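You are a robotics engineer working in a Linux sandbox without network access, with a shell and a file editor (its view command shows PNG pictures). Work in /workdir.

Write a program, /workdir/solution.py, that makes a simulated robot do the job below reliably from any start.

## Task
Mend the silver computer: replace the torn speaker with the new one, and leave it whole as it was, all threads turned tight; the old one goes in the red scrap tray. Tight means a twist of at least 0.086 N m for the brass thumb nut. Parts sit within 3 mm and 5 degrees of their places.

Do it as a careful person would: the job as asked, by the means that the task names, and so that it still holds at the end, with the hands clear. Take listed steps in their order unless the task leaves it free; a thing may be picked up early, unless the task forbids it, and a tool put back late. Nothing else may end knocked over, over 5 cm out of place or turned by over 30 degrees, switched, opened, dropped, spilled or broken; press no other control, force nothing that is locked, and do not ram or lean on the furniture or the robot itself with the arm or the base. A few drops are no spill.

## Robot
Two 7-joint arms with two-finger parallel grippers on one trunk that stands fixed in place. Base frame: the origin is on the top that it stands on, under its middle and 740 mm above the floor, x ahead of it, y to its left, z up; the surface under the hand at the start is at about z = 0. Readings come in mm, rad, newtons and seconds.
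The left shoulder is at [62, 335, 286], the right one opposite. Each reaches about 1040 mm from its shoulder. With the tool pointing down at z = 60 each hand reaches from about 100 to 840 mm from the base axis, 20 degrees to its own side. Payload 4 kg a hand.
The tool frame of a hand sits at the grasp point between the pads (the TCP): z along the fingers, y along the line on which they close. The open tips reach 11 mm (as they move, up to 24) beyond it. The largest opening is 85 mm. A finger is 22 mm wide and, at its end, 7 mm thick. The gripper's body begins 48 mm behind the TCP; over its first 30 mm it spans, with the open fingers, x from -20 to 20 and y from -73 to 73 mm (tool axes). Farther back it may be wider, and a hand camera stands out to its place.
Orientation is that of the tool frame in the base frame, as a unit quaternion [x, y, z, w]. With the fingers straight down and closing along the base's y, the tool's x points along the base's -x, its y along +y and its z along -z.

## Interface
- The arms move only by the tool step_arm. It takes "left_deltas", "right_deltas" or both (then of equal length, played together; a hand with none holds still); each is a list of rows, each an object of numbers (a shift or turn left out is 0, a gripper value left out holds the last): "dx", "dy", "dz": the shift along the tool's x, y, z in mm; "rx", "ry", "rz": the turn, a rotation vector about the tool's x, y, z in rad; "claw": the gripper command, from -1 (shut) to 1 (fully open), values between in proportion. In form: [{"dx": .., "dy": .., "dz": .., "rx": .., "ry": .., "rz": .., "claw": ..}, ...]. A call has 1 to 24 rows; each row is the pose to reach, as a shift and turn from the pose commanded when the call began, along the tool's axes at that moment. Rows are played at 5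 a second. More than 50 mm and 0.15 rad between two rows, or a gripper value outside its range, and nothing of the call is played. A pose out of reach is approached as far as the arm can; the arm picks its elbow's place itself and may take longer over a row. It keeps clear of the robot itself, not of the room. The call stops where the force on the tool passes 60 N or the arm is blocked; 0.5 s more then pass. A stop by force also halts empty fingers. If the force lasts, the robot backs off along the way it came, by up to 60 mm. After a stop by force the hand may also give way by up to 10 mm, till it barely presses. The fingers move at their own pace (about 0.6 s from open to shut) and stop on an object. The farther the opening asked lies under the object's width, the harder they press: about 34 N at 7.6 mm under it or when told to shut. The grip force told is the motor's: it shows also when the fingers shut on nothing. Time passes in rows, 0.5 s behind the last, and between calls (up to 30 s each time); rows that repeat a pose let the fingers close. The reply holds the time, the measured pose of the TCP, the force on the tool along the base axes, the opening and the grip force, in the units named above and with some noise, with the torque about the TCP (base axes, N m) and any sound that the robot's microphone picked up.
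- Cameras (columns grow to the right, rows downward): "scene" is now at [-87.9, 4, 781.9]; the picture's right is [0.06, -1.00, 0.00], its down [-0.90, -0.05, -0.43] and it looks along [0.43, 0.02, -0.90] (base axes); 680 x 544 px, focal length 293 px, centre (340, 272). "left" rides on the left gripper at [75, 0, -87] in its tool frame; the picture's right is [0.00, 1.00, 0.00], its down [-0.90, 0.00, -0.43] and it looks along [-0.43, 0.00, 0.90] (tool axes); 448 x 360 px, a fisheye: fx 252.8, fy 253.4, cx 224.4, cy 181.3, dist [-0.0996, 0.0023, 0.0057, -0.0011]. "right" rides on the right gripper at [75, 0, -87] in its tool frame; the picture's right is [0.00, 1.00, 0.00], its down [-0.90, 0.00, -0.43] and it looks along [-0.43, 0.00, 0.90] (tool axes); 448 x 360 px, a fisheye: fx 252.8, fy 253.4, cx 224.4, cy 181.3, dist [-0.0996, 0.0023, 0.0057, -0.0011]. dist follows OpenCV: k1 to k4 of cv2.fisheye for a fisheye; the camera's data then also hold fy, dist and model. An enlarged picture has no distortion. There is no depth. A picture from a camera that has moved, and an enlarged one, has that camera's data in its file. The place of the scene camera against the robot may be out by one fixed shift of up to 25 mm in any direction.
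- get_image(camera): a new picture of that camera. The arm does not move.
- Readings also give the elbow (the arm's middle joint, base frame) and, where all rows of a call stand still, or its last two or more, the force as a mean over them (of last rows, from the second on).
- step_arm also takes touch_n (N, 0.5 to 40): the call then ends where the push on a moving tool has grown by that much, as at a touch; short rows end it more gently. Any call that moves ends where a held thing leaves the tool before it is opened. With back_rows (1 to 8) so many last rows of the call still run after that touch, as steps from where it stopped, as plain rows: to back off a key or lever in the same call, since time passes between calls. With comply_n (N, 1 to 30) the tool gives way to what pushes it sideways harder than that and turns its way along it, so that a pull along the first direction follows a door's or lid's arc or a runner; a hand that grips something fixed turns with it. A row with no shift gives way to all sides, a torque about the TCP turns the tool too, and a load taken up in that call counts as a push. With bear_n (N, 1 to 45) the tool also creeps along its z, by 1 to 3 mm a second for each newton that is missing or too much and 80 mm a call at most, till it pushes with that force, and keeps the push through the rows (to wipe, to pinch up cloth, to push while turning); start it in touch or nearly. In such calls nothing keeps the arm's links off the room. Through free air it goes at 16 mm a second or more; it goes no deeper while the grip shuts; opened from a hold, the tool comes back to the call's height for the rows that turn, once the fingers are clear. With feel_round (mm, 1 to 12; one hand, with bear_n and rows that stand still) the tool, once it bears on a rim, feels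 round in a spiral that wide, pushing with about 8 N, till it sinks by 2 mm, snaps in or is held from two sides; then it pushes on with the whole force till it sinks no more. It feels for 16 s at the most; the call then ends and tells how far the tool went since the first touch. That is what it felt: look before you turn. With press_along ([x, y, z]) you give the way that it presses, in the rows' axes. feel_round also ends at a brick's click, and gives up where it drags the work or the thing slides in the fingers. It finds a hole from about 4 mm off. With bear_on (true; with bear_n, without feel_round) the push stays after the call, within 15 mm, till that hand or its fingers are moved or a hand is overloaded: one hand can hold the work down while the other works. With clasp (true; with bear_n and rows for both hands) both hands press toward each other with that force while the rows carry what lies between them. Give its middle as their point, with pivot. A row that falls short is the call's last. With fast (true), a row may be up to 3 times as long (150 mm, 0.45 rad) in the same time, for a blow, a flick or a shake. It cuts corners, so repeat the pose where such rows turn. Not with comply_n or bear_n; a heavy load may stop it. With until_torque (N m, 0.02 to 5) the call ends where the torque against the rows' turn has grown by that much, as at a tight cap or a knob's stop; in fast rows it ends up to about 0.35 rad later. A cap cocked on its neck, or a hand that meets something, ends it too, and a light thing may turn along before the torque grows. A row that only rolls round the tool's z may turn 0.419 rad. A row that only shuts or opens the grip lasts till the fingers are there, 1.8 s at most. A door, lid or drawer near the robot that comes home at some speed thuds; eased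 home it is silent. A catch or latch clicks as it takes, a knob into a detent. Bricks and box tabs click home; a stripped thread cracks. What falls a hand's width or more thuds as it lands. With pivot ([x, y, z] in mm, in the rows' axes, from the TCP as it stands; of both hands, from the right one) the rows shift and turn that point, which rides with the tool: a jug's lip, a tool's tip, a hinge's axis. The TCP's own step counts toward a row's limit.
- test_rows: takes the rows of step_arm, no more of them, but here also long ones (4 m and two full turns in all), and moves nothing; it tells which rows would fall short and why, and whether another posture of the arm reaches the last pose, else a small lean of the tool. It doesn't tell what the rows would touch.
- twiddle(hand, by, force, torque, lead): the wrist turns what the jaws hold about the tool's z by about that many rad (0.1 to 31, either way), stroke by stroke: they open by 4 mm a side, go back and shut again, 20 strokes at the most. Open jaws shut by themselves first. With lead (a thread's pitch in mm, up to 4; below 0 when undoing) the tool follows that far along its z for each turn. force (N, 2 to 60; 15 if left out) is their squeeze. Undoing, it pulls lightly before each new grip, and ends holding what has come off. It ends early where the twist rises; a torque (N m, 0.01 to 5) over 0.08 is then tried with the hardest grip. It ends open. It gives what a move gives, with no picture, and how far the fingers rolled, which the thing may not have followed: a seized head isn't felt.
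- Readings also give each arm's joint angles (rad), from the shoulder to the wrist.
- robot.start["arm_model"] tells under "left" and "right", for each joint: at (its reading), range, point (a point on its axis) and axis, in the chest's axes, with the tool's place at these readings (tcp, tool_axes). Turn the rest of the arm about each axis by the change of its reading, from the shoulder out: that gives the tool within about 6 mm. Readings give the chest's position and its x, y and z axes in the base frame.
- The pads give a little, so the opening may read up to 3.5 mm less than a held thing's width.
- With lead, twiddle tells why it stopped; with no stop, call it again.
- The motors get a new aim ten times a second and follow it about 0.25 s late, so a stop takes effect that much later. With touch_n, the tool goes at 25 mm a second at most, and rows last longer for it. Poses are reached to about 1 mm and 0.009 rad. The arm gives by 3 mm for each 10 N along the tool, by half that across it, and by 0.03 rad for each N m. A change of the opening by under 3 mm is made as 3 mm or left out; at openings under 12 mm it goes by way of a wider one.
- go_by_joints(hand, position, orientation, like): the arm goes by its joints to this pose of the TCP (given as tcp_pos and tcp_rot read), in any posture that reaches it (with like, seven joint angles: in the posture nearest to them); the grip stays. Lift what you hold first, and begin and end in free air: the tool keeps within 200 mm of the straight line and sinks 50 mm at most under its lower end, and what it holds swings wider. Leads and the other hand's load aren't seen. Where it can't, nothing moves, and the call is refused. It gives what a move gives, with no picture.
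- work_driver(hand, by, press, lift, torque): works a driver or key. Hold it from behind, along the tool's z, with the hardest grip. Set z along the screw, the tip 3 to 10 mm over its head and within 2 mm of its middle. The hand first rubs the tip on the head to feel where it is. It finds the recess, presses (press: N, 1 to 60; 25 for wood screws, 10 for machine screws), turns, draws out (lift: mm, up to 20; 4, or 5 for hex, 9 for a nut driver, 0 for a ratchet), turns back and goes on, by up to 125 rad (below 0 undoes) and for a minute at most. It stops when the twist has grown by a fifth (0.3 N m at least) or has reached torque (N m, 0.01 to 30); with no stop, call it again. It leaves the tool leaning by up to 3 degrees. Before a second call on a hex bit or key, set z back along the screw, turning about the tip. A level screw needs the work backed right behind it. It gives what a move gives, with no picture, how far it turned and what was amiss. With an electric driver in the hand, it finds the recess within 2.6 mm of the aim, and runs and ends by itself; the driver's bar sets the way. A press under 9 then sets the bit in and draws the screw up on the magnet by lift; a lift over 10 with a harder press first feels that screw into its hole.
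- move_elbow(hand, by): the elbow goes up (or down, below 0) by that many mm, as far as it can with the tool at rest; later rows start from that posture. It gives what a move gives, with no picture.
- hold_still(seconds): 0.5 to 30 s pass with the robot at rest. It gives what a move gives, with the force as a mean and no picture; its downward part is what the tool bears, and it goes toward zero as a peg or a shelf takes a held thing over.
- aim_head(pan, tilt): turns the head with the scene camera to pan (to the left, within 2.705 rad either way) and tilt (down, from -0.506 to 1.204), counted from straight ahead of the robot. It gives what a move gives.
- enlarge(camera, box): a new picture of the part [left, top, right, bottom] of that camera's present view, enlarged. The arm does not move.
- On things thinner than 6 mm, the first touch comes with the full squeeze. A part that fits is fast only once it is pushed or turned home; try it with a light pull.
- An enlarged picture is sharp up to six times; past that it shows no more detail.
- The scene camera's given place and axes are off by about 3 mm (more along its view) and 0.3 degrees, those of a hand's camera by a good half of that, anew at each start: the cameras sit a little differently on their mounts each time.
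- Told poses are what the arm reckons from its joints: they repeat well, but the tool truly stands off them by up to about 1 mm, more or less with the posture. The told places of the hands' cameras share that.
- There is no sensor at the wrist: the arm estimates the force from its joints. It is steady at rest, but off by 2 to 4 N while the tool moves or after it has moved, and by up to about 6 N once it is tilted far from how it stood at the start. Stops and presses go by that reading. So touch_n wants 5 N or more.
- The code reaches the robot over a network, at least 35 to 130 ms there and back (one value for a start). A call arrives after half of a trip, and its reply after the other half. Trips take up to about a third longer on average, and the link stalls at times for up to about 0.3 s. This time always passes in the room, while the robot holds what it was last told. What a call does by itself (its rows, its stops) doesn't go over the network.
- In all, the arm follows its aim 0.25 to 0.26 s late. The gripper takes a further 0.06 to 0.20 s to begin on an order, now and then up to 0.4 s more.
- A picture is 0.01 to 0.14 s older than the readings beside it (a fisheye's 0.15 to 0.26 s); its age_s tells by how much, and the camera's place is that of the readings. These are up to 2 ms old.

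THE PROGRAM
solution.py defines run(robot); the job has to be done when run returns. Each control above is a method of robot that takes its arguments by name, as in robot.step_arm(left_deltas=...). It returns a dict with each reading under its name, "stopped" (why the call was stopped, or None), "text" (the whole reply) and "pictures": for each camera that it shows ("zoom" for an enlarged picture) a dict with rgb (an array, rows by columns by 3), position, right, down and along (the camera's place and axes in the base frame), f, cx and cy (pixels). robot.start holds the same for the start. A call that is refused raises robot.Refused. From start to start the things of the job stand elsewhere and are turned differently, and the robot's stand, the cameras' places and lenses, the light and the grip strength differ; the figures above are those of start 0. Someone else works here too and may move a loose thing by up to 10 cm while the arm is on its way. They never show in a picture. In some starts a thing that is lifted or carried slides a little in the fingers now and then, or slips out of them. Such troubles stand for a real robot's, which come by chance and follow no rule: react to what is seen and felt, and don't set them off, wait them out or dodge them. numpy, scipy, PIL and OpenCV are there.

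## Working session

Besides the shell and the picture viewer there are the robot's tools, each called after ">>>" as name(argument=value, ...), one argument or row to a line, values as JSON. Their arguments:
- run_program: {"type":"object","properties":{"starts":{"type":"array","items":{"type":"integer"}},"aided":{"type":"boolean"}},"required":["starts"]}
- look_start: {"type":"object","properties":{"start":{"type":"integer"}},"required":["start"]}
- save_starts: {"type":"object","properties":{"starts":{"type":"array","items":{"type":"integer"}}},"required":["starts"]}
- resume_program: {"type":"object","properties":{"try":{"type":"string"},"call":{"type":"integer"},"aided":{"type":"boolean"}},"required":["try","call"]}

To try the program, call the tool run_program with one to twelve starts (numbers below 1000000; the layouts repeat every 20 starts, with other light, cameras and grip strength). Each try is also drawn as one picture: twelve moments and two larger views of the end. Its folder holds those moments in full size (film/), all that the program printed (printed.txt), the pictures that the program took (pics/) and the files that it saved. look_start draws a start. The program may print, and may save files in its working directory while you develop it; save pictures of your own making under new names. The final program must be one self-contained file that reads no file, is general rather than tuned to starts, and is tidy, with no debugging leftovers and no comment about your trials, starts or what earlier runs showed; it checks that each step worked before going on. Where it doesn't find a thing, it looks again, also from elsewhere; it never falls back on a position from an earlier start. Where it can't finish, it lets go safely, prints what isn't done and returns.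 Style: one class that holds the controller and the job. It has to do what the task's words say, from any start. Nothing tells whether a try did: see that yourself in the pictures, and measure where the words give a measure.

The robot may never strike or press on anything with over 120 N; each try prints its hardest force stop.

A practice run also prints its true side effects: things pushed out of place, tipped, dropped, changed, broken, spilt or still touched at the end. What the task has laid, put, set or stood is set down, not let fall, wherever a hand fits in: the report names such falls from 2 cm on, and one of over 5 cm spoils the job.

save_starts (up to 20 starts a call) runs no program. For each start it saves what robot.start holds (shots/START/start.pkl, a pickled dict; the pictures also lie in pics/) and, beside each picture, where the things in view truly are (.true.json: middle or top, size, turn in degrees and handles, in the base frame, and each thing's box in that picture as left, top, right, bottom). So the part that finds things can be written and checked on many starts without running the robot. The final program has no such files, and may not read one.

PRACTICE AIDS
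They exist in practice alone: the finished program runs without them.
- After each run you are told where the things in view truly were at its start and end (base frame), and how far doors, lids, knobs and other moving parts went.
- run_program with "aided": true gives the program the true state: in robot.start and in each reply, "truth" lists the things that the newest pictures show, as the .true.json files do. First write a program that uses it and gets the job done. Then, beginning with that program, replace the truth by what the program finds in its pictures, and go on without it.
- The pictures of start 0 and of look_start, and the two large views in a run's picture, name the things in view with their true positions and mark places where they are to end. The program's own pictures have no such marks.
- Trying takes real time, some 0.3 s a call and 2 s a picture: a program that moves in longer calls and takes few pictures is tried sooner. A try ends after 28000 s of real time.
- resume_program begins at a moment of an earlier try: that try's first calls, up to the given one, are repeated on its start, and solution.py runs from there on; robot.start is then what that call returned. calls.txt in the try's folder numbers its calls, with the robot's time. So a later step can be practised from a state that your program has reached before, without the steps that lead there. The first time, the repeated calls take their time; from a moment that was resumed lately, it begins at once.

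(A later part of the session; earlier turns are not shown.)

```bash
cd /workdir && sed -n 1,420p src/e_job.py
```

```text
# ---------------------------------------------------------------- the robot and the job

SHOULDERS = {'left': np.array([62.0, 335.0]), 'right': np.array([62.0, -335.0])}
SHOULDER_PITCH, WRIST_PITCH = 1, 5
NEAREST, FARTHEST, LEFTMOST = 245, 685, 250
MIDDLE_TURNS = {'left': 150, 'right': -145}
EASY_TURNS = {'left': 90, 'right': 125}
RESTS = {'left': frame(400, 540, 350, 150) @ DOWN, 'right': frame(520, -250, 220, -90) @ DOWN}
WORK_AREA = frame(226, 130)
LOOKOUTS = [(80, -270), (200, -290), (30, -40), (190, -70), (130, -440), (310, -430), (30, 40)]
WRIST, WALL_SIDE = (0, 0, -310), -530
TIPPING_PLACE = frame(80, -270, BOARD, -160)
HOVER = 73.0
STROKE = (-290, 30)
STROKE_RISE = PITCH * (STROKE[1] - STROKE[0]) / 360


def stretch(hand, pose):
    """The level distance of a pose from a shoulder."""
    return np.linalg.norm(pose[:2, 3] - SHOULDERS[hand])


def kept_between(hand, pose, nearest, farthest):
    """A pose, moved straight toward or away from a shoulder to within these distances of it."""
    length = stretch(hand, pose)
    return frame(*(pose[:2, 3] - SHOULDERS[hand]) * (np.clip(length, nearest, farthest) / length - 1)) @ pose


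class SpeakerRepair:
    """Takes the computer apart down to its speaker, and puts it together again with the new one."""

    def __init__(self, robot):
        self.robot, self.readings, self.hand = robot, dict(robot.start), 'left'
        self.load, self.snapped = None, False
        self.told_mounts = {hand: inv(self.tool_of(hand)) @ camera_of(robot.start['pictures'][hand])
                            for hand in SHOULDERS}
        self.mounts = dict(self.told_mounts)
        self.aim = self.tool
        self.old = make_speaker('torn speaker', RED, (185, -271, TRAY_FLOOR))
        self.new = make_speaker('new speaker', GREEN, (42, -238, BOARD))
        self.nuts = [make_nut('near thumb nut', -48, (200, -478)), make_nut('far thumb nut', 48, (200, -432))]
        self.bracket, self.guard, self.link, self.label = make_bracket(), make_guard(), make_link(), None
        self.clips = [self.guard, self.link]
        self.covers = [self.bracket, *self.nuts, *self.clips]
        self.parts = [self.old, self.new, *self.covers]
        self.computer = make_thing('computer', upright=make_stance(CASE, 180))
        self.tray = make_thing('scrap tray', least=0.65, upright=make_stance(TRAY, 90))
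        self.bench = SimpleNamespace(name='bench', pose=WORK_AREA, anchor=None, lost=False)
        self.computer.anchor = WORK_AREA
        self.mark(self.new, False)

    # ------------------------------------------------------------ the arms

    def call(self, control, **arguments):
        reply = getattr(self.robot, control)(**arguments)
        self.readings.update(reply)
        for sound in re.findall(r'\b(snap|pop)\b', reply['text']):
            self.snapped = sound == 'snap'
        return reply

    def tool_of(self, hand):
        return rigid(self.readings[hand + '_tcp_pos'], Rotation.from_quat(self.readings[hand + '_tcp_rot']).as_rotvec())

    @property
    def tool(self):
        return self.tool_of(self.hand)

    @property
    def opening(self):
        return self.readings[self.hand + '_opening']

    @property
    def joints(self):
        return np.array(self.readings[self.hand + '_joint angles'])

    @property
    def wrist(self):
        """The tool's turn about the vertical, counted on past half a turn as the last joint has it."""
        rough = MIDDLE_TURNS[self.hand] + np.degrees(self.joints[6]) * (1 if self.hand == 'right' else -1)
        return rough + wrap(yaw_of(self.aim) - rough)

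    def play(self, rows, end, **options):
        """Plays rows that lead to a pose, and gives why they were stopped, if they were.

        Rows count from the commanded pose, which is not told. The aim follows it by reckoning. That
        drifts with the length of the way, so the aim is drawn by as much toward the measured pose.
        """
        stopped = self.call('step_arm', **{self.hand + '_deltas': rows}, **options)['stopped'] or ''
        share = min(1.0, np.linalg.norm(end[:3, 3] - self.aim[:3, 3]) / 100)
        off = inv(end) @ self.tool
        astray = np.linalg.norm(off[:3, 3]) > 4 or np.linalg.norm(turn_of(off)) > 0.04
        if 'measured' in stopped or (astray and 'touch_n' not in options):
            self.aim = self.tool
        elif stopped:
            self.aim = at_height(end, self.tool[2, 3])
        else:
            self.aim = end @ rigid(share * off[:3, 3], share / 3 * turn_of(off))
        if self.load and ('left the tool' in stopped or self.opening < self.load.hold.width / 2):
            part = self.load
            self.let_go()
            part.fallen, part.tried = True, False
            raise RuntimeError(f'the {part.name} slipped out of the fingers')
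        return stopped

    def follow(self, poses, opening=None, **options):
        claw = {} if opening is None else {'claw': opening / 42.5 - 1}
        for first in range(0, len(poses), 22):
            piece = poses[first:first + 22]
            rows = [dict(zip(('dx', 'dy', 'dz', 'rx', 'ry', 'rz'), map(float, [*step[:3, 3], *turn_of(step)])), **claw)
                    for step in inv(self.aim) @ piece]
            stopped = self.play(rows, piece[-1], **options)
            if stopped:
                return stopped
        return ''

    def grip(self, opening):
        self.play([{'claw': opening / 42.5 - 1}], self.aim)

    def roll(self, wrist, **options):
        angle = float(np.radians(self.wrist - wrist))
        count = int(abs(angle) / 0.418) + 1
        rows = [{'rz': angle * (i + 1) / count} for i in range(count)]
        return self.play(rows, self.aim @ rigid((0, 0, 0), (0, 0, angle)), **options)

    def plumb(self, goal, pace=5, **options):
        """Goes up or down to a pose, on the vertical through it."""
        heights = np.linspace(self.aim[2, 3], goal[2, 3], int(abs(goal[2, 3] - self.aim[2, 3]) / pace) + 2)
        return self.follow([at_height(goal, z) for z in heights[1:]], **options)

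    def lower(self, goal, force=6, beyond=3.0):
        """Goes down to a pose by touch, and gives how far above it the tool came to rest."""
        if self.aim[2, 3] < goal[2, 3] + 15 or not self.plumb(raised(goal, 12), touch_n=force + 2):
            self.plumb(raised(goal, -beyond), 1.5, touch_n=force)
        return self.tool[2, 3] - goal[2, 3]

    def rise(self):
        if self.aim[2, 3] < HOVER - 3 and self.plumb(at_height(self.aim, HOVER), touch_n=15):
            raise RuntimeError('the hand is caught')

    def travel(self, goal, opening=None):
        """Goes to a pose in free air, over everything on the bench.

        A tool that leans stands upright for the way, or the wrist could fold over.
        """
        self.rise()
        legs = [goal]
        far = apart(self.aim, goal) > 40 or abs(wrap(yaw_of(goal) - yaw_of(self.aim))) > 20
        if far and max(tilt_of(self.aim), tilt_of(goal)) > 10:
            legs[:0] = [kept_between(self.hand, levelled(pose, max(100, pose[2, 3])) @ DOWN, NEAREST, np.inf)
                        for pose in (self.aim, goal)]
        for leg in legs:
            if self.hand == 'right' and tilt_of(self.aim) < 10:
                if self.joints[WRIST_PITCH] < -0.25:
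                    self.glide(frame(*self.bench.pose[:2, 3], 250, yaw_of(self.aim)) @ DOWN)
                    self.unfold(WRIST_PITCH)
                if self.aim[1, 3] > self.bench.pose[1, 3] - 140 > leg[1, 3]:
                    self.tuck_elbow()
            self.glide(leg, opening)

    def glide(self, goal, opening=None):
        """Goes to a pose by the straightest way that is not too near the shoulder."""
        start, middle = self.aim, MIDDLE_TURNS[self.hand]
        turn = wrap(yaw_of(goal) - yaw_of(start))
        if abs(turn) > 20:
            turn = middle + wrap(yaw_of(goal) - middle) - self.wrist
        shift, lean = goal[:3, 3] - start[:3, 3], turn_of(inv(frame(yaw=turn) @ start) @ goal)
        count = int(max(np.linalg.norm(shift) / 30, (np.radians(abs(turn)) + np.linalg.norm(lean)) / 0.13)) + 1
        nearest = min(NEAREST, stretch(self.hand, start), stretch(self.hand, goal))
        poses = []
        for share in np.linspace(0, 1, count + 1)[1:]:
            pose = frame(yaw=turn * share) @ start @ rigid((0, 0, 0), lean * share)
            pose[:3, 3] = start[:3, 3] + shift * share
            poses.append(kept_between(self.hand, pose, nearest, np.inf))
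        if self.follow(poses + [goal] * 2, opening):
            self.lift_elbow()
            raise RuntimeError(f'the {self.hand} hand was stopped on its way')
        if np.linalg.norm(self.tool[:3, 3] - goal[:3, 3]) > 6:
            raise RuntimeError(f'the {self.hand} hand did not get where it was to go')

    def lift_elbow(self):
        self.call('move_elbow', hand=self.hand, by=300)
        self.aim = self.tool

    def unfold(self, joint):
        """Brings a joint that has folded over back to its usual side; its two neighbours make half a turn."""
        like, three = self.joints, slice(joint - 1, joint + 2)
        like[three] = wrap(like[three] * [1, -1, 1] + [np.pi, 0, np.pi], 2 * np.pi)
        self.call('go_by_joints', hand=self.hand, position=self.readings[self.hand + '_tcp_pos'],
                  orientation=self.readings[self.hand + '_tcp_rot'], like=like.tolist())
        self.lift_elbow()

    def tuck_elbow(self):
        """Brings the right elbow inward, away from the wall at that side.

        The elbow swings outward as the tool turns to the left. Lifted there, it swings in on the way back.
        """
        shoulder, wrist = SHOULDERS['right'], self.wrist
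        ahead, elbow = unit(self.aim[:2, 3] - shoulder), self.readings['right_elbow'][:2] - shoulder
        outward = ahead[1] * elbow[0] - ahead[0] * elbow[1]
        if outward - 1.5 * (wrist + 90) > -70:
            self.roll(STROKE[1])
            self.lift_elbow()
            self.roll(min(wrist, -90))

    def rest(self):
        self.travel(at_height(self.aim, max(130, self.aim[2, 3])))
        self.travel(RESTS[self.hand])

    def use(self, hand):
        """Takes the hand at work out of the way, and turns the other arm's shoulder forward if it leans back."""
        if hand != self.hand:
            self.rest()
            self.lift_elbow()
            self.hand, self.aim = hand, self.tool_of(hand)
        if self.joints[SHOULDER_PITCH] < 0 and self.aim[2, 3] > 200:
            self.rest()
            self.unfold(SHOULDER_PITCH)

    # ------------------------------------------------------------ finding things

    def look(self):
        """A picture of the hand's camera; what the hand holds is measured in it, and then hidden."""
        picture = self.call('get_image', camera=self.hand)['pictures'][self.hand]
        tool = camera_of(picture) @ inv(self.told_mounts[self.hand])
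        tool[:3, 3] = self.tool[:3, 3]
        view = make_view(picture, tool @ self.mounts[self.hand], tool, self.opening)
        if self.load:
            self.measure_load(view)
            hide(view, carry(tool @ self.load.held, corners_of(self.load.shape)))
        return view

    def measure_load(self, view):
        """Finds how the held part sits: between the pads it can slide, and pitch about their line."""
        part = self.load
        axes = np.abs(part.held[:3, :3].T)
        slack = np.concatenate([axes @ [2.0, 0.5, 0.3], axes @ [0.008, 0.03, 0.012]])
        fit = refine([view], part.body, view.tool @ part.held, slack, 2.0)
        if fit.match < 0.65:
            slides = [rigid((x, 0, z), (0, pitch, 0)) for x in (-6, -3, 0, 3, 6) for z in (0, 3, 6)
                      for pitch in (-0.16, -0.08, 0, 0.08, 0.16)]
            fits = [refine([view], part.body, view.tool @ slide @ part.held, slack, 2.0) for slide in slides]
            best = max(fits, key=lambda other: other.match * other.seen)
            fit = best if best.match > fit.match + 0.15 else fit
        part.lost = fit.match < 0.45
        if not part.lost:
            part.held = inv(view.tool) @ fit.pose
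        return fit

    def mark(self, part, seated):
        """Notes whether a part is in the computer, whose edges change with it."""
        part.seated, shape = seated, CASE
        for other in self.parts:
            if other.seated:
                size = np.abs(other.shape[:, :2]).max(axis=0) + 2
                under = np.all(np.abs(shape[:, :2] - other.seat[:2, 3]) < size, axis=1) & (other in self.covers)
                shape = np.vstack([shape[~under], shifted(other.body, other.seat[:3, 3])])
        self.computer.shape = self.computer.stances['upright']['shape'] = shape

    def best_fit(self, thing, views, poses, slack, reach):
        """The best of the fits that begin at these poses and pass for the thing, if any does.

        A fit counts for less the more it leans. The bracket hardly shows against the board: where
        it lies flat fewer of its edges will do, if they are of all directions.
        """
        allowance = 0.12 * (thing is self.bracket and slack is LYING)
        twins = [self.computer.pose @ nut.seat if nut.seated else nut.pose
                 for nut in self.nuts if thing in self.nuts and nut is not thing]
        fits = [refine(views, thing.shape, pose, slack, reach) for pose in poses]
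        for fit in fits:
            fit.credit = min(fit.match + allowance, fit.worst + 0.3 - allowance) - doubt(thing, fit.pose)
            fit.merit = fit.credit * np.sqrt(fit.seen) - 0.2 * tilt_of(fit.pose) / size_of(thing.shape)
        fits = [fit for fit in fits if fit.seen > 0.3 and fit.credit > thing.least
                and any(has_tint(view, thing, fit.pose) for view in views)
                and all(apart(fit.pose, twin) > 8 for twin in twins) and not self.sunk(thing, fit.pose)]
        return max(fits, key=lambda fit: fit.merit, default=None)

    def spot(self, thing, view, slack=None):
        """Looks for a thing about where it is believed to be, and notes its pose."""
        view, slack = in_tint(view, RED) if thing is self.tray else view, slack or thing.slack
        fit = self.best_fit(thing, [view], [thing.pose], slack, 2.0)
        if fit is None or fit.match < 0.75:
            poses = [pose for lift in ((0,) if slack is LYING else (0, -2.5, 2.5))
                     for pose in search(view, thing, raised(thing.pose, lift), 14, min(thing.spin, 6), 1.5, 5)]
            fit = self.best_fit(thing, [view], [thing.pose] + poses, slack, 2.5)
        thing.lost = fit is None
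        if thing.lost:
            raise RuntimeError(f'the {thing.name} is not where it was')
        thing.pose = fit.pose
        return fit

    def floors_under(self, pose):
        """The heights at which a part may lie flat at a place."""
        if self.tray.pose is not None and outside(TRAY, (inv(self.tray.pose) @ pose)[:2, 3]) < 0:
            return [TRAY_FLOOR]
        place = (inv(self.bench.pose) @ pose)[:2, 3]
        off_board = outside(BOARD_EDGE, place)
        return [0] * int(off_board > -10) + [BOARD] * int(off_board < 10 and outside(RIM, place) > 0)

    def sunk(self, thing, pose):
        """Whether a lost part would be below what it lies on at a pose."""
        return thing.lost and thing in self.parts and pose[2, 3] < min(self.floors_under(pose), default=BOARD) - 5.5

    def scan(self, thing, views):
        """The best fit of a thing anywhere under the hand, if there is one.

        A part may lie on anything and lean, which shows in two pictures from places a little apart.
        Edges without a tint to go by count only where they lie flat.
        """
        areas = [(*np.mean([view.tool[:2, 3] + view.camera[:2, 3] for view in views], axis=0) / 2, 170, 6)]
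        if thing in self.parts and thing.anchor is not None:
            areas.append((*thing.anchor[:2, 3], 60, 3))
        yaw = 0.0 if thing.anchor is None or thing.spin == 0 else yaw_of(thing.anchor)
        step = np.clip(size_of(thing.shape) / 35, 1.2, 3.0)
        heights = (4, 20) if thing in self.parts else (BOARD if thing is self.tray else 0,) * 2
        found = [(view, pose) for view, z in zip(views, heights) for x, y, reach, count in areas
                 for pose in search(view, thing, frame(x, y, z, yaw), reach, thing.spin, step, count)]
        if thing in self.parts:
            poses = [other for view, pose in found for other in look_alikes(view, thing.shape, pose)]
            fit = self.best_fit(thing, views, poses, FALLEN, 2.5)
            poses = [along_sight(view, pose, z) for view, pose in found for z in self.floors_under(pose)]
        else:
            fit, poses = self.best_fit(thing, views, [pose for _, pose in found], SHOWN, 1.5 * step + 1), []
        if fit:
            floors = self.floors_under(fit.pose) if thing in self.parts else heights[:1]
            poses += [levelled(fit.pose, z) for z in floors if abs(z - fit.pose[2, 3]) < 4]
        flat = self.best_fit(thing, views, poses, LYING, 2.5)
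        if flat and flat.seen > 0.6 and (fit is None or flat.merit > fit.merit - 0.1):
            flat.slack, flat.merit = LYING, flat.merit + 0.15 * (thing.tint is not None)
            return flat
        if fit and fit.seen > 0.6 and (thing.tint is not None or thing not in self.parts):
            fit.slack = LEFT if thing in self.parts else LYING
            return fit

    def sight(self, thing, views):
        """Notes where a thing lies, and on which of its sides, if it is under the hand."""
        views = [in_tint(view, RED) if thing is self.tray else view for view in views]
        known, fits = thing.stance, {}
        twin = thing.two_faced and ('upright' if known == 'upturned' else 'upturned')
        stances = [stance for stance in thing.stances if stance != twin]
        for stance in stances:
            set_stance(thing, stance)
            fits[stance] = self.scan(thing, views)
        merits = {stance: fit.merit - 0.1 * (stance != stances[0]) for stance, fit in fits.items() if fit}
        set_stance(thing, max(merits, key=merits.get, default=known))
        if merits:
            fit = fits[thing.stance]
            thing.pose, thing.slack, thing.lost = fit.pose, fit.slack, False
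            if thing.anchor is None:
                thing.anchor = fit.pose
            return fit

    def seek(self, *things):
        """Looks from one place after another, the nearest first, till none of these things is lost."""
        places = [self.bench.pose @ frame(x, y) for x, y in LOOKOUTS]
        rightmost = min(place[1, 3] for place in places)
        places += [frame(thing.anchor[0, 3], max(thing.anchor[1, 3] - 20, rightmost))
                   for thing in things if thing.lost and thing.anchor is not None]
        while places and (lost := [thing for thing in things if thing.lost]):
            if lost[0].anchor is not None:
                places.sort(key=lambda place: apart(place, lost[0].anchor))
            if self.load is None:
                self.use('right')
            (x, y), views = places.pop(0)[:2, 3], []
            for aside in (-35, 35):
                goal = frame(x + aside, min(y, LEFTMOST - 35) - aside, 170, -90) @ DOWN
                self.travel(kept_between(self.hand, goal, NEAREST, FARTHEST), None if self.load else 85)
                views.append(self.look())
            for thing in lost:
                self.sight(thing, views)
        for thing in things:
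            if thing.lost:
                thing.missed = []
                raise RuntimeError(f'the {thing.name} could not be found')

    def hover(self, thing, place, opening=None):
        """Brings the tool, or what it holds, over a place on a thing, and gives the tool's pose for that place."""
        def goal():
            return thing.pose @ place @ (inv(self.load.held) if self.load else np.eye(4))

        self.seek(thing)
        self.travel(at_height(goal(), max(HOVER, goal()[2, 3] + 18)), opening)
        view = self.look()
        if thing is not self.bench:
            self.spot(thing, view)
        if apart(self.aim, goal()) > 2 or np.linalg.norm(turn_of(inv(self.aim) @ goal())) > 0.03:
            self.travel(at_height(goal(), self.aim[2, 3]))
        return goal()

    def face_of_link(self):
        """The link's upper face in an enlarged picture, laid flat along its axes."""
        view, top, half = self.look(), self.link.spots[0][2], np.array([45, 36])
        middle = np.clip(project(view, carry(self.link.pose, (0, 0, top))), half, view.hidden.shape[::-1] - half)
        box = np.concatenate([middle - half, middle + half]).astype(int).tolist()
        picture = self.call('enlarge', camera=self.hand, box=box)['pictures']['zoom']
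        zoom = make_view(picture, view.camera @ inv(camera_of(view.picture)) @ camera_of(picture))
        pose = refine([zoom], self.link.shape, self.link.pose, LEFT).pose
        x, y = np.meshgrid(np.linspace(-14, 14, 113), np.linspace(-6, 6, 49))
        return sample(zoom, carry(pose, np.dstack([x, y, np.full_like(x, top)])))[0] / zoom.white

    def reread_link(self):
        """Tells by the label or the contacts which way the link lies, and gives whether that was believed."""
        link, face = self.link, self.face_of_link()
        direct, reverse = (cv2.matchTemplate(face[::way, ::way].mean(axis=2), self.label, cv2.TM_CCOEFF_NORMED).max()
                           for way in (1, -1))
        believed, labelled = link.stance, max(direct, reverse) > 0.28
        yellow = np.log(face + 0.12) @ BRASS[:3]
        if not labelled and np.mean(yellow > np.median(yellow) + 0.15) < 0.1:
            link.missed += [(believed, link.pose)] * 4
            raise RuntimeError('what was taken for the link has neither its label nor its contacts')
        set_stance(link, 'upright' if labelled else 'upturned')
        if labelled and reverse > direct:
            link.pose = link.pose @ frame(yaw=180)
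            return False
        return link.stance == believed

    def overlook(self, x, y, yaw):
        """Gives the pose at which the computer shows from a place above it."""
        self.travel(at_height(self.computer.pose @ frame(x, y, 0, yaw) @ DOWN, 85), 85)
        return self.spot(self.computer, self.look(), SHOWN).pose
```

```bash
cd /workdir && sed -n 420,829p src/e_job.py
```

```text
        return self.spot(self.computer, self.look(), SHOWN).pose

    def align_camera(self, thing, true):
        """Corrects where the camera sits on the hand, by how far it has just misplaced a thing."""
        error = (thing.pose[:3, 3] - true[:3, 3]) @ self.tool[:3, :3]
        if np.linalg.norm(error) > 9:
            raise RuntimeError(f'two looks at the {thing.name} do not agree')
        self.mounts[self.hand], thing.pose = rigid(-error) @ self.mounts[self.hand], true

    def survey(self):
        """Finds the computer, and from two opposite views of it how the camera really sits; a third checks that."""
        self.mounts[self.hand], self.computer.lost = self.told_mounts[self.hand], True
        self.seek(self.computer)
        first, second = self.overlook(20, 0, 0), self.overlook(-20, 0, -180)
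        true = frame(*(first[:2, 3] + second[:2, 3]) / 2, 0, yaw_of(second))
        self.computer.pose = at_height(second, (first[2, 3] + second[2, 3]) / 2)
        self.align_camera(self.computer, true)
        if np.linalg.norm((self.overlook(0, -20, -90) - true)[:3, 3]) > 3.5:
            raise RuntimeError('the looks at the computer do not agree')
        self.computer.pose = self.bench.pose = true

    # ------------------------------------------------------------ handling parts

    def obstacles_to(self, part):
        """Points on the upper edges of everything that may stand beside a loose part."""
        others = [other for other in self.parts if other is not part and not other.seated]
        shapes = [(self.bench.pose, RIM), (self.bench.pose, BOARD_EDGE), (self.tray.pose, TRAY_LINING)]
        shapes += [(thing.pose, thing.shape) for thing in (self.computer, self.tray, *others)]
        return np.vstack([carry(pose, shape[:, :3]) for pose, shape in shapes])

    def choose_hold(self, part, misses, obstacles):
        """Gives a hold for a loose part, and brings the hand for it into use.

        Each hold moves aside to where the fingers have most room. After each miss it is another one.
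        """
        choices = []
        for hold in part.holds:
            length = np.abs(carry(inv(hold.pose), part.shape[:, :3])[:, 0]).max()
            poses = [hold.pose @ frame(x=way * aside) for aside in (0, 3.5, 7, 10.5, 14) for way in (-1, 1)
                     if aside < length]
            crowds = [crowding(hold, part.pose @ pose, obstacles) for pose in poses]
            pose = poses[np.argmin(crowds)]
            goal = part.pose @ pose
            hand = 'left' if stretch('right', goal) < NEAREST and stretch('left', goal) < FARTHEST else 'right'
            awkward = abs(wrap(yaw_of(goal) - MIDDLE_TURNS[hand])) > EASY_TURNS[hand]
            near_wall = carry(inv(self.bench.pose) @ goal, WRIST)[1] < WALL_SIDE
            if hold is not part.holds[0] or (hand == 'right' and not awkward and not near_wall):
                choice = SimpleNamespace(**{**vars(hold), 'pose': pose @ frame(yaw=180 * awkward)})
                choices.append((min(crowds), hand, choice))
        choices = [choice for choice in choices if not choice[0]] or sorted(choices, key=lambda choice: choice[0])
        _, hand, hold = choices[misses % len(choices)]
        self.use(hand)
        if hand == 'left':
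            known = part.pose
            self.travel(at_height(known @ hold.pose, HOVER), hold.opening)
            self.spot(part, self.look(), SHOWN)
            self.align_camera(part, known)
        return hold

    def drag(self, part, shift, obstacles):
        """Slides a part along under the shut fingertips."""
        middle, shut = carry(part.pose, np.mean(part.spots, axis=0)), SimpleNamespace(width=0, opening=0)
        tops = [frame(x, y, tip(0)) @ frame(*middle, yaw) @ DOWN for x in (0, -3, 3, -6, 6) for y in (0, -3, 3, -6, 6)
                for yaw in (180, -90 if self.hand == 'right' else 90)]
        top = min(tops, key=lambda pose: sum(crowding(shut, end, obstacles) for end in (pose, frame(*shift) @ pose)))
        self.travel(at_height(top, HOVER), 0)
        if abs(self.lower(top, beyond=5)) < 4.5:
            shares = np.linspace(0, 1, int(np.linalg.norm(shift) / 6) + 2)
            self.follow([frame(*share * shift, -2) @ self.aim for share in shares])
        self.rise()

    def push_over(self, part):
        """Pushes a part that stands on its edge onto its feet, with the side of the shut fingertips."""
        yaw = 180 * (abs(wrap(yaw_of(part.pose) - MIDDLE_TURNS[self.hand])) > 90)
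        way = [part.pose @ frame(0, y, part.spots[0][2] - 3 + tip(0), yaw) @ DOWN for y in range(-15, 6, 5)]
        self.travel(at_height(way[0], HOVER), 0)
        if self.lower(way[0], beyond=0) < 2:
            self.follow(way[1:], touch_n=10)
        self.rise()

    def reach_for(self, part):
        """Brings the open fingers over a loose part, and gives the tool's goal and how often it was missed there.

        One that lies too close to something else is dragged clear at every other try, a long way only after a miss.
        A bracket on its edge is pushed onto its feet.
        """
        self.tray.lost |= bool(part.missed)
        self.seek(part, self.tray)
        misses, obstacles = misses_at(part, part.pose), self.obstacles_to(part)
        part.missed.append((part.stance, part.pose))
        if part is self.bracket and part.stance == 'toppled':
            self.push_over(part)
            raise RuntimeError('the bracket had to be tipped onto its feet')
        for _ in range(2):
            part.hold = self.choose_hold(part, misses, obstacles)
            goal = self.hover(part, part.hold.pose, part.hold.opening)
            if part is not self.link or part.stance in ('toppled', 'upended') or self.reread_link():
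                break
        shift = way_out(part, obstacles) if crowding(part.hold, goal, obstacles) else None
        if shift is not None and misses % 2 == (np.linalg.norm(shift) > 35):
            self.drag(part, shift, obstacles)
            raise RuntimeError(f'the {part.name} had to be dragged first')
        return goal, misses

    def fetch(self, part):
        """Takes a part from wherever it is, and lifts it clear."""
        if self.load is part:
            return
        if part.seated:
            part.hold = part.holds[0]
            goal, misses = self.hover(self.computer, part.seat @ part.hold.pose, part.hold.opening), 0
            part.pose = self.computer.pose @ part.seat
            if part is self.link and self.label is None:
                self.label = self.face_of_link().mean(axis=2)[6:-6, 6:-6]
        else:
            goal, misses = self.reach_for(part)
        short = self.lower(goal, beyond=min(3, misses))
        if short > (2.5 if part.seated else 11):
            raise RuntimeError(f'the fingers met something on the way to the {part.name}')
        if short > 2.5:
            narrow = max(0, part.hold.width - 8)
            self.plumb(raised(self.aim, 0.7 + tip(narrow) - tip(part.hold.opening)))
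            self.close_on(part, narrow)
        part.held = inv(part.hold.pose)
        if part in self.nuts and apart(goal, self.computer.pose @ part.seat) < 3:
            self.unscrew(part)
        else:
            self.pull_off(part, goal)
        self.load = part
        self.mark(part, False)
        part.lost, part.missed = False, []

    def close_on(self, part, opening=0):
        self.grip(opening)
        if not -4 < self.opening - part.hold.width < 2:
            self.grip(part.hold.opening)
            raise RuntimeError(f'the fingers did not close on the {part.name}')

    def pulls_free(self, force):
        """Pulls a short way at what is in the fingers; if that holds fast, the tool goes back."""
        start = self.aim
        if not self.plumb(raised(start, 8.5), 1.5, touch_n=force) and self.tool[2, 3] > start[2, 3] + 6:
            return True
        self.plumb(at_height(self.aim, start[2, 3]))
        return False

    def pull_off(self, part, goal):
        """Grips a part and draws it up; one that would take the computer along is gripped anew."""
        for _ in range(5):
            self.close_on(part)
            part.held = rigid((inv(self.tool) @ goal)[:3, 3] * [1, 0, 1]) @ inv(part.hold.pose)
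            if self.pulls_free(25):
                return
            self.grip(part.hold.opening)
        raise RuntimeError(f'the {part.name} does not come away')

    def let_go(self):
        """Opens the fingers; the part counts as lost till it is seen again."""
        part, self.load = self.load, None
        part.pose = part.anchor = self.tool @ part.held
        part.lost = True
        self.grip(part.hold.opening)

    def set_down(self, part, thing, places):
        """Stands the held part on the first of these places on a thing that is within reach and free."""
        for place in places:
            if stretch(self.hand, thing.pose @ place) > FARTHEST:
                continue
            if self.lower(self.hover(thing, place), beyond=6) < (15 if part.lost else 5):
                self.let_go()
                part.pose, part.slack = levelled(part.pose, (thing.pose @ place)[2, 3]), LYING
                self.rise()
                self.spot(part, self.look())
                return
        raise RuntimeError(f'there is no free place for the {part.name}')

    def park(self, part):
        """Lays a part aside; the new speaker is turned so that the right hand can take it as it has to."""
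        turn = frame(yaw=125 - yaw_of(part.hold.pose) if part is self.new else 0)
        places = [frame(x, y) @ part.park @ turn for x, y in ((0, 0), (0, -25))]
        self.set_down(part, self.bench, places + [frame(68, -175, BOARD) @ turn])

    def holds_well(self, part):
        """Whether the right hand has a part as it needs it for the seat."""
        off = part.held @ part.holds[0].pose
        return (self.hand == 'right' and not part.lost and np.all(np.abs(off[:3, 3]) < [6, 3, 3.5])
                and np.linalg.norm(turn_of(off)) < 0.09)

    def tip_over(self, part):
        """Leans the hand far over on the free board, and lets the held part sink onto its next side."""
        place = self.bench.pose @ TIPPING_PLACE
        goal = place @ frame(yaw=-90) @ DOWN @ pitched(60) @ frame(11, 0, -tip(part.hold.width))
        self.travel(at_height(goal, HOVER))
        if self.lower(goal) > 8:
            raise RuntimeError(f'there is no room to turn the {part.name} over')
        self.plumb(raised(self.aim, 1))
        self.let_go()
        set_stance(part, 'toppled' if part.stance == 'upturned' else 'upright')
        part.pose = part.anchor = place
        part.fallen = True
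        self.rise()

    def turn_over(self, part):
        """Stands a long part on its far end, and leads it over that end: it turns between the pads."""
        place = self.bench.pose @ TIPPING_PLACE
        length = -carry(part.held, part.shape[:, :3])[:, 0].min()
        goal = place @ frame(0, 40, length, -90) @ DOWN @ pitched(72) @ frame(z=-tip(part.hold.width))
        self.travel(at_height(goal, 125))
        if abs(self.lower(goal, beyond=18)) > 15:
            raise RuntimeError(f'there is no room to turn the {part.name} over')
        arc = [length * np.array([0, np.cos(angle), np.sin(angle) - 1]) for angle in np.radians(range(94, 156, 4))]
        self.follow([frame(*(place[:3, :3] @ step)) @ self.aim for step in arc], touch_n=30)
        self.let_go()
        set_stance(part, 'upright')
        part.pose = part.anchor = place @ frame(yaw=180)
        self.rise()
        self.aim = self.tool

    def present(self, part):
        """Brings a part over its seat, and gives the tool's goal.

        Where needed it is first turned the right way up, or laid aside to be taken anew.
        """
        for _ in range(8):
            self.fetch(part)
            if self.holds_well(part) and part.stance != 'upright' and part.two_faced:
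                self.tip_over(part)
                continue
            if self.holds_well(part) and part.stance == 'upturned':
                self.turn_over(part)
                continue
            if self.holds_well(part) and part.stance == 'upright':
                goal = self.hover(self.computer, part.seat)
                if self.holds_well(part):
                    return goal
            self.park(part)
        raise RuntimeError(f'the {part.name} cannot be taken as it has to')

    def unscrew(self, nut):
        """Turns a nut off its stud, stroke by stroke, and ends holding it."""
        free = (self.computer.pose @ nut.seat @ nut.holds[0].pose)[2, 3] + THREAD
        height = self.aim[2, 3]
        for _ in range(14):
            self.roll(STROKE[0])
            self.close_on(nut)
            self.roll(STROKE[1])
            height += STROKE_RISE
            if height > free - 0.3 and self.pulls_free(6):
                return
            self.grip(nut.hold.opening)
            self.plumb(at_height(self.aim, min(height, free)))
        raise RuntimeError(f'the {nut.name} does not come off')

    def start_thread(self, nut):
        """Turns the held nut about its own axis till its thread has caught."""
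        axis = levelled(self.aim @ nut.held, 0)

        def turn_to(wrist):
            turns = np.linspace(0, wrist - self.wrist, int(abs(wrist - self.wrist) / 7.5) + 2)[1:]
            self.follow([axis @ frame(yaw=turn) @ inv(axis) @ self.aim for turn in turns])

        for _ in range(3):
            self.plumb(raised(self.aim, -1))
            turn_to(STROKE[0])
            if not self.pulls_free(6):
                return
            turn_to(STROKE[1])
            self.lower(raised(self.aim, -7), 8)
        raise RuntimeError(f'the thread of the {nut.name} does not catch')

    def run_down(self, nut):
        """Spins a nut that has caught down its stud."""
        stud = self.computer.pose @ nut.seat @ nut.hold.pose
        for stroke in range(1, 6):
            self.plumb(frame(*stud[:2, 3], stud[2, 3] + THREAD - stroke * STROKE_RISE, yaw_of(self.aim)) @ DOWN)
            self.roll(STROKE[1])
            self.close_on(nut)
            stopped = self.roll(STROKE[0], until_torque=0.2)
            self.grip(nut.hold.opening)
            if stopped:
                return

    def press_home(self, clip):
        """Presses a part that lies in its seat into its catches, with the shut fingertips."""
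        top = self.computer.pose @ clip.seat @ frame(z=clip.shape[:, 2].max() + tip(0), yaw=-90) @ DOWN
        self.travel(at_height(top, HOVER), 0)
        self.lower(top)
        for force in (22, 32):
            if not self.snapped:
                self.plumb(raised(self.aim, -18), 1, touch_n=force)
        self.rise()
        self.grip(clip.hold.opening)

    def check_seat(self, part, above):
        """Looks whether a part lies in its seat, or no more than so far above it."""
        view = self.look()
        self.spot(part, view, LEFT)
        self.spot(self.computer, view)
        off = inv(self.computer.pose @ part.seat) @ part.pose
        if np.any(np.abs(off[:3, 3]) > [1.8, 1.8, above]) or np.linalg.norm(turn_of(off)) > 0.05:
            raise RuntimeError(f'the {part.name} does not sit in its seat')

    # ------------------------------------------------------------ the steps

    def take_off(self, part):
        self.fetch(part)
        self.park(part)

    def in_tray(self, part):
        inside = np.abs(carry(inv(self.tray.pose) @ part.pose, part.shape[:, :3])[:, :2]) < [53, 113]
        return inside.all() and part.pose[2, 3] < TRAY_FLOOR + 4

    def scrap(self, part):
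        if not part.seated and self.load is None:
            self.seek(part, self.tray)
            if self.in_tray(part):
                return
        self.fetch(part)
        turn = 180 * (abs(wrap(yaw_of(self.tray.pose @ part.hold.pose) - MIDDLE_TURNS[self.hand])) > 90)
        self.set_down(part, self.tray, [frame(yaw=turn) @ frame(-0.4 * part.hold.pose[0, 3], 0, TRAY_FLOOR - BOARD)])
        if not self.in_tray(part):
            raise RuntimeError(f'the {part.name} is not inside the tray')

    def fit(self, part):
        """Puts a part into its seat. One that has not gone in since it fell may lie otherwise than it seems to."""
        if part.seated:
            return
        suspect, part.tried = part.fallen and part.tried, False
        if suspect and part in self.nuts:
            set_stance(part, 'upturned')
        if suspect and part is self.guard and part.stance == 'upright':
            self.take_off(part)
            part.pose = part.anchor = part.pose @ frame(yaw=180)
        goal = self.present(part)
        part.tried, self.snapped = True, False
        for count, (x, y) in enumerate(((0, 0), (0, 0.9), (0, -0.9), (0.9, 0), (-0.9, 0))):
            if self.lower(frame(x, y) @ goal, 8) < part.proud + 0.6 * count:
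                break
            self.plumb(raised(self.aim, 4), 4)
        else:
            self.park(part)
            raise RuntimeError(f'the {part.name} does not go into its seat')
        if part in self.nuts:
            self.start_thread(part)
            self.let_go()
            part.pose, part.lost = self.computer.pose @ part.seat, False
            self.mark(part, True)
            self.run_down(part)
            return
        self.let_go()
        self.rise()
        self.check_seat(part, part.proud + 0.7)
        if part in self.clips:
            self.press_home(part)
            self.check_seat(part, 2.5)
            if not self.snapped:
                raise RuntimeError(f'the {part.name} did not snap in')
        self.mark(part, True)

    def tighten(self, nut):
        """Turns a nut tight; a second try must find that it does not go on turning."""
        if self.aim[2, 3] > HOVER - 3:
            self.lower(raised(self.hover(self.computer, nut.seat @ nut.hold.pose, nut.hold.opening), 1), beyond=0)
        for attempt in range(6):
            reply = self.call('twiddle', hand=self.hand, by=14, lead=PITCH, force=18, torque=TIGHT)
            self.aim = self.tool
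            if attempt and 'twist' in reply['text'] and abs(reply['fingers rolled']) < 0.6:
                self.rise()
                return
        self.rise()
        raise RuntimeError(f'the {nut.name} does not get tight')

    def attempt(self, step, *arguments):
        """Tries a step till it has worked, two dozen times at the most."""
        for _ in range(24):
            try:
                step(*arguments)
                return True
            except (RuntimeError, self.robot.Refused) as trouble:
                print(f'Trouble: {trouble}.')
                for part in arguments:
                    part.lost |= part in self.parts and not part.seated and part is not self.load
        return False

    def clear_hands(self):
        """Sets down on the spot what is still held, and takes the hand away."""
        if self.load is not None:
            self.lower(at_height(self.aim, 20))
            self.let_go()
        self.rest()

    def run(self):
        steps = [('find the computer', self.survey),
                 ('find the tray and the new speaker', self.seek, self.tray, self.new)]
        steps += [(f'take off the {part.name}', self.take_off, part) for part in self.covers[::-1]]
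        steps += [('lay the torn speaker in the scrap tray', self.scrap, self.old)]
        for part in (self.new, *self.covers):
            steps += [(f'fit the {part.name}', self.fit, part)]
            if part in self.nuts:
                steps += [(f'tighten the {part.name}', self.tighten, part)]
        while steps and self.attempt(*steps[0][1:]):
            steps.pop(0)
        if self.load is not None:
            self.attempt(self.take_off, self.load)
        self.attempt(self.clear_hands)
        print('Not done: ' + '; '.join(step[0] for step in steps) + '.' if steps else 'The speaker is replaced.')


def run(robot):
    SpeakerRepair(robot).run()
```

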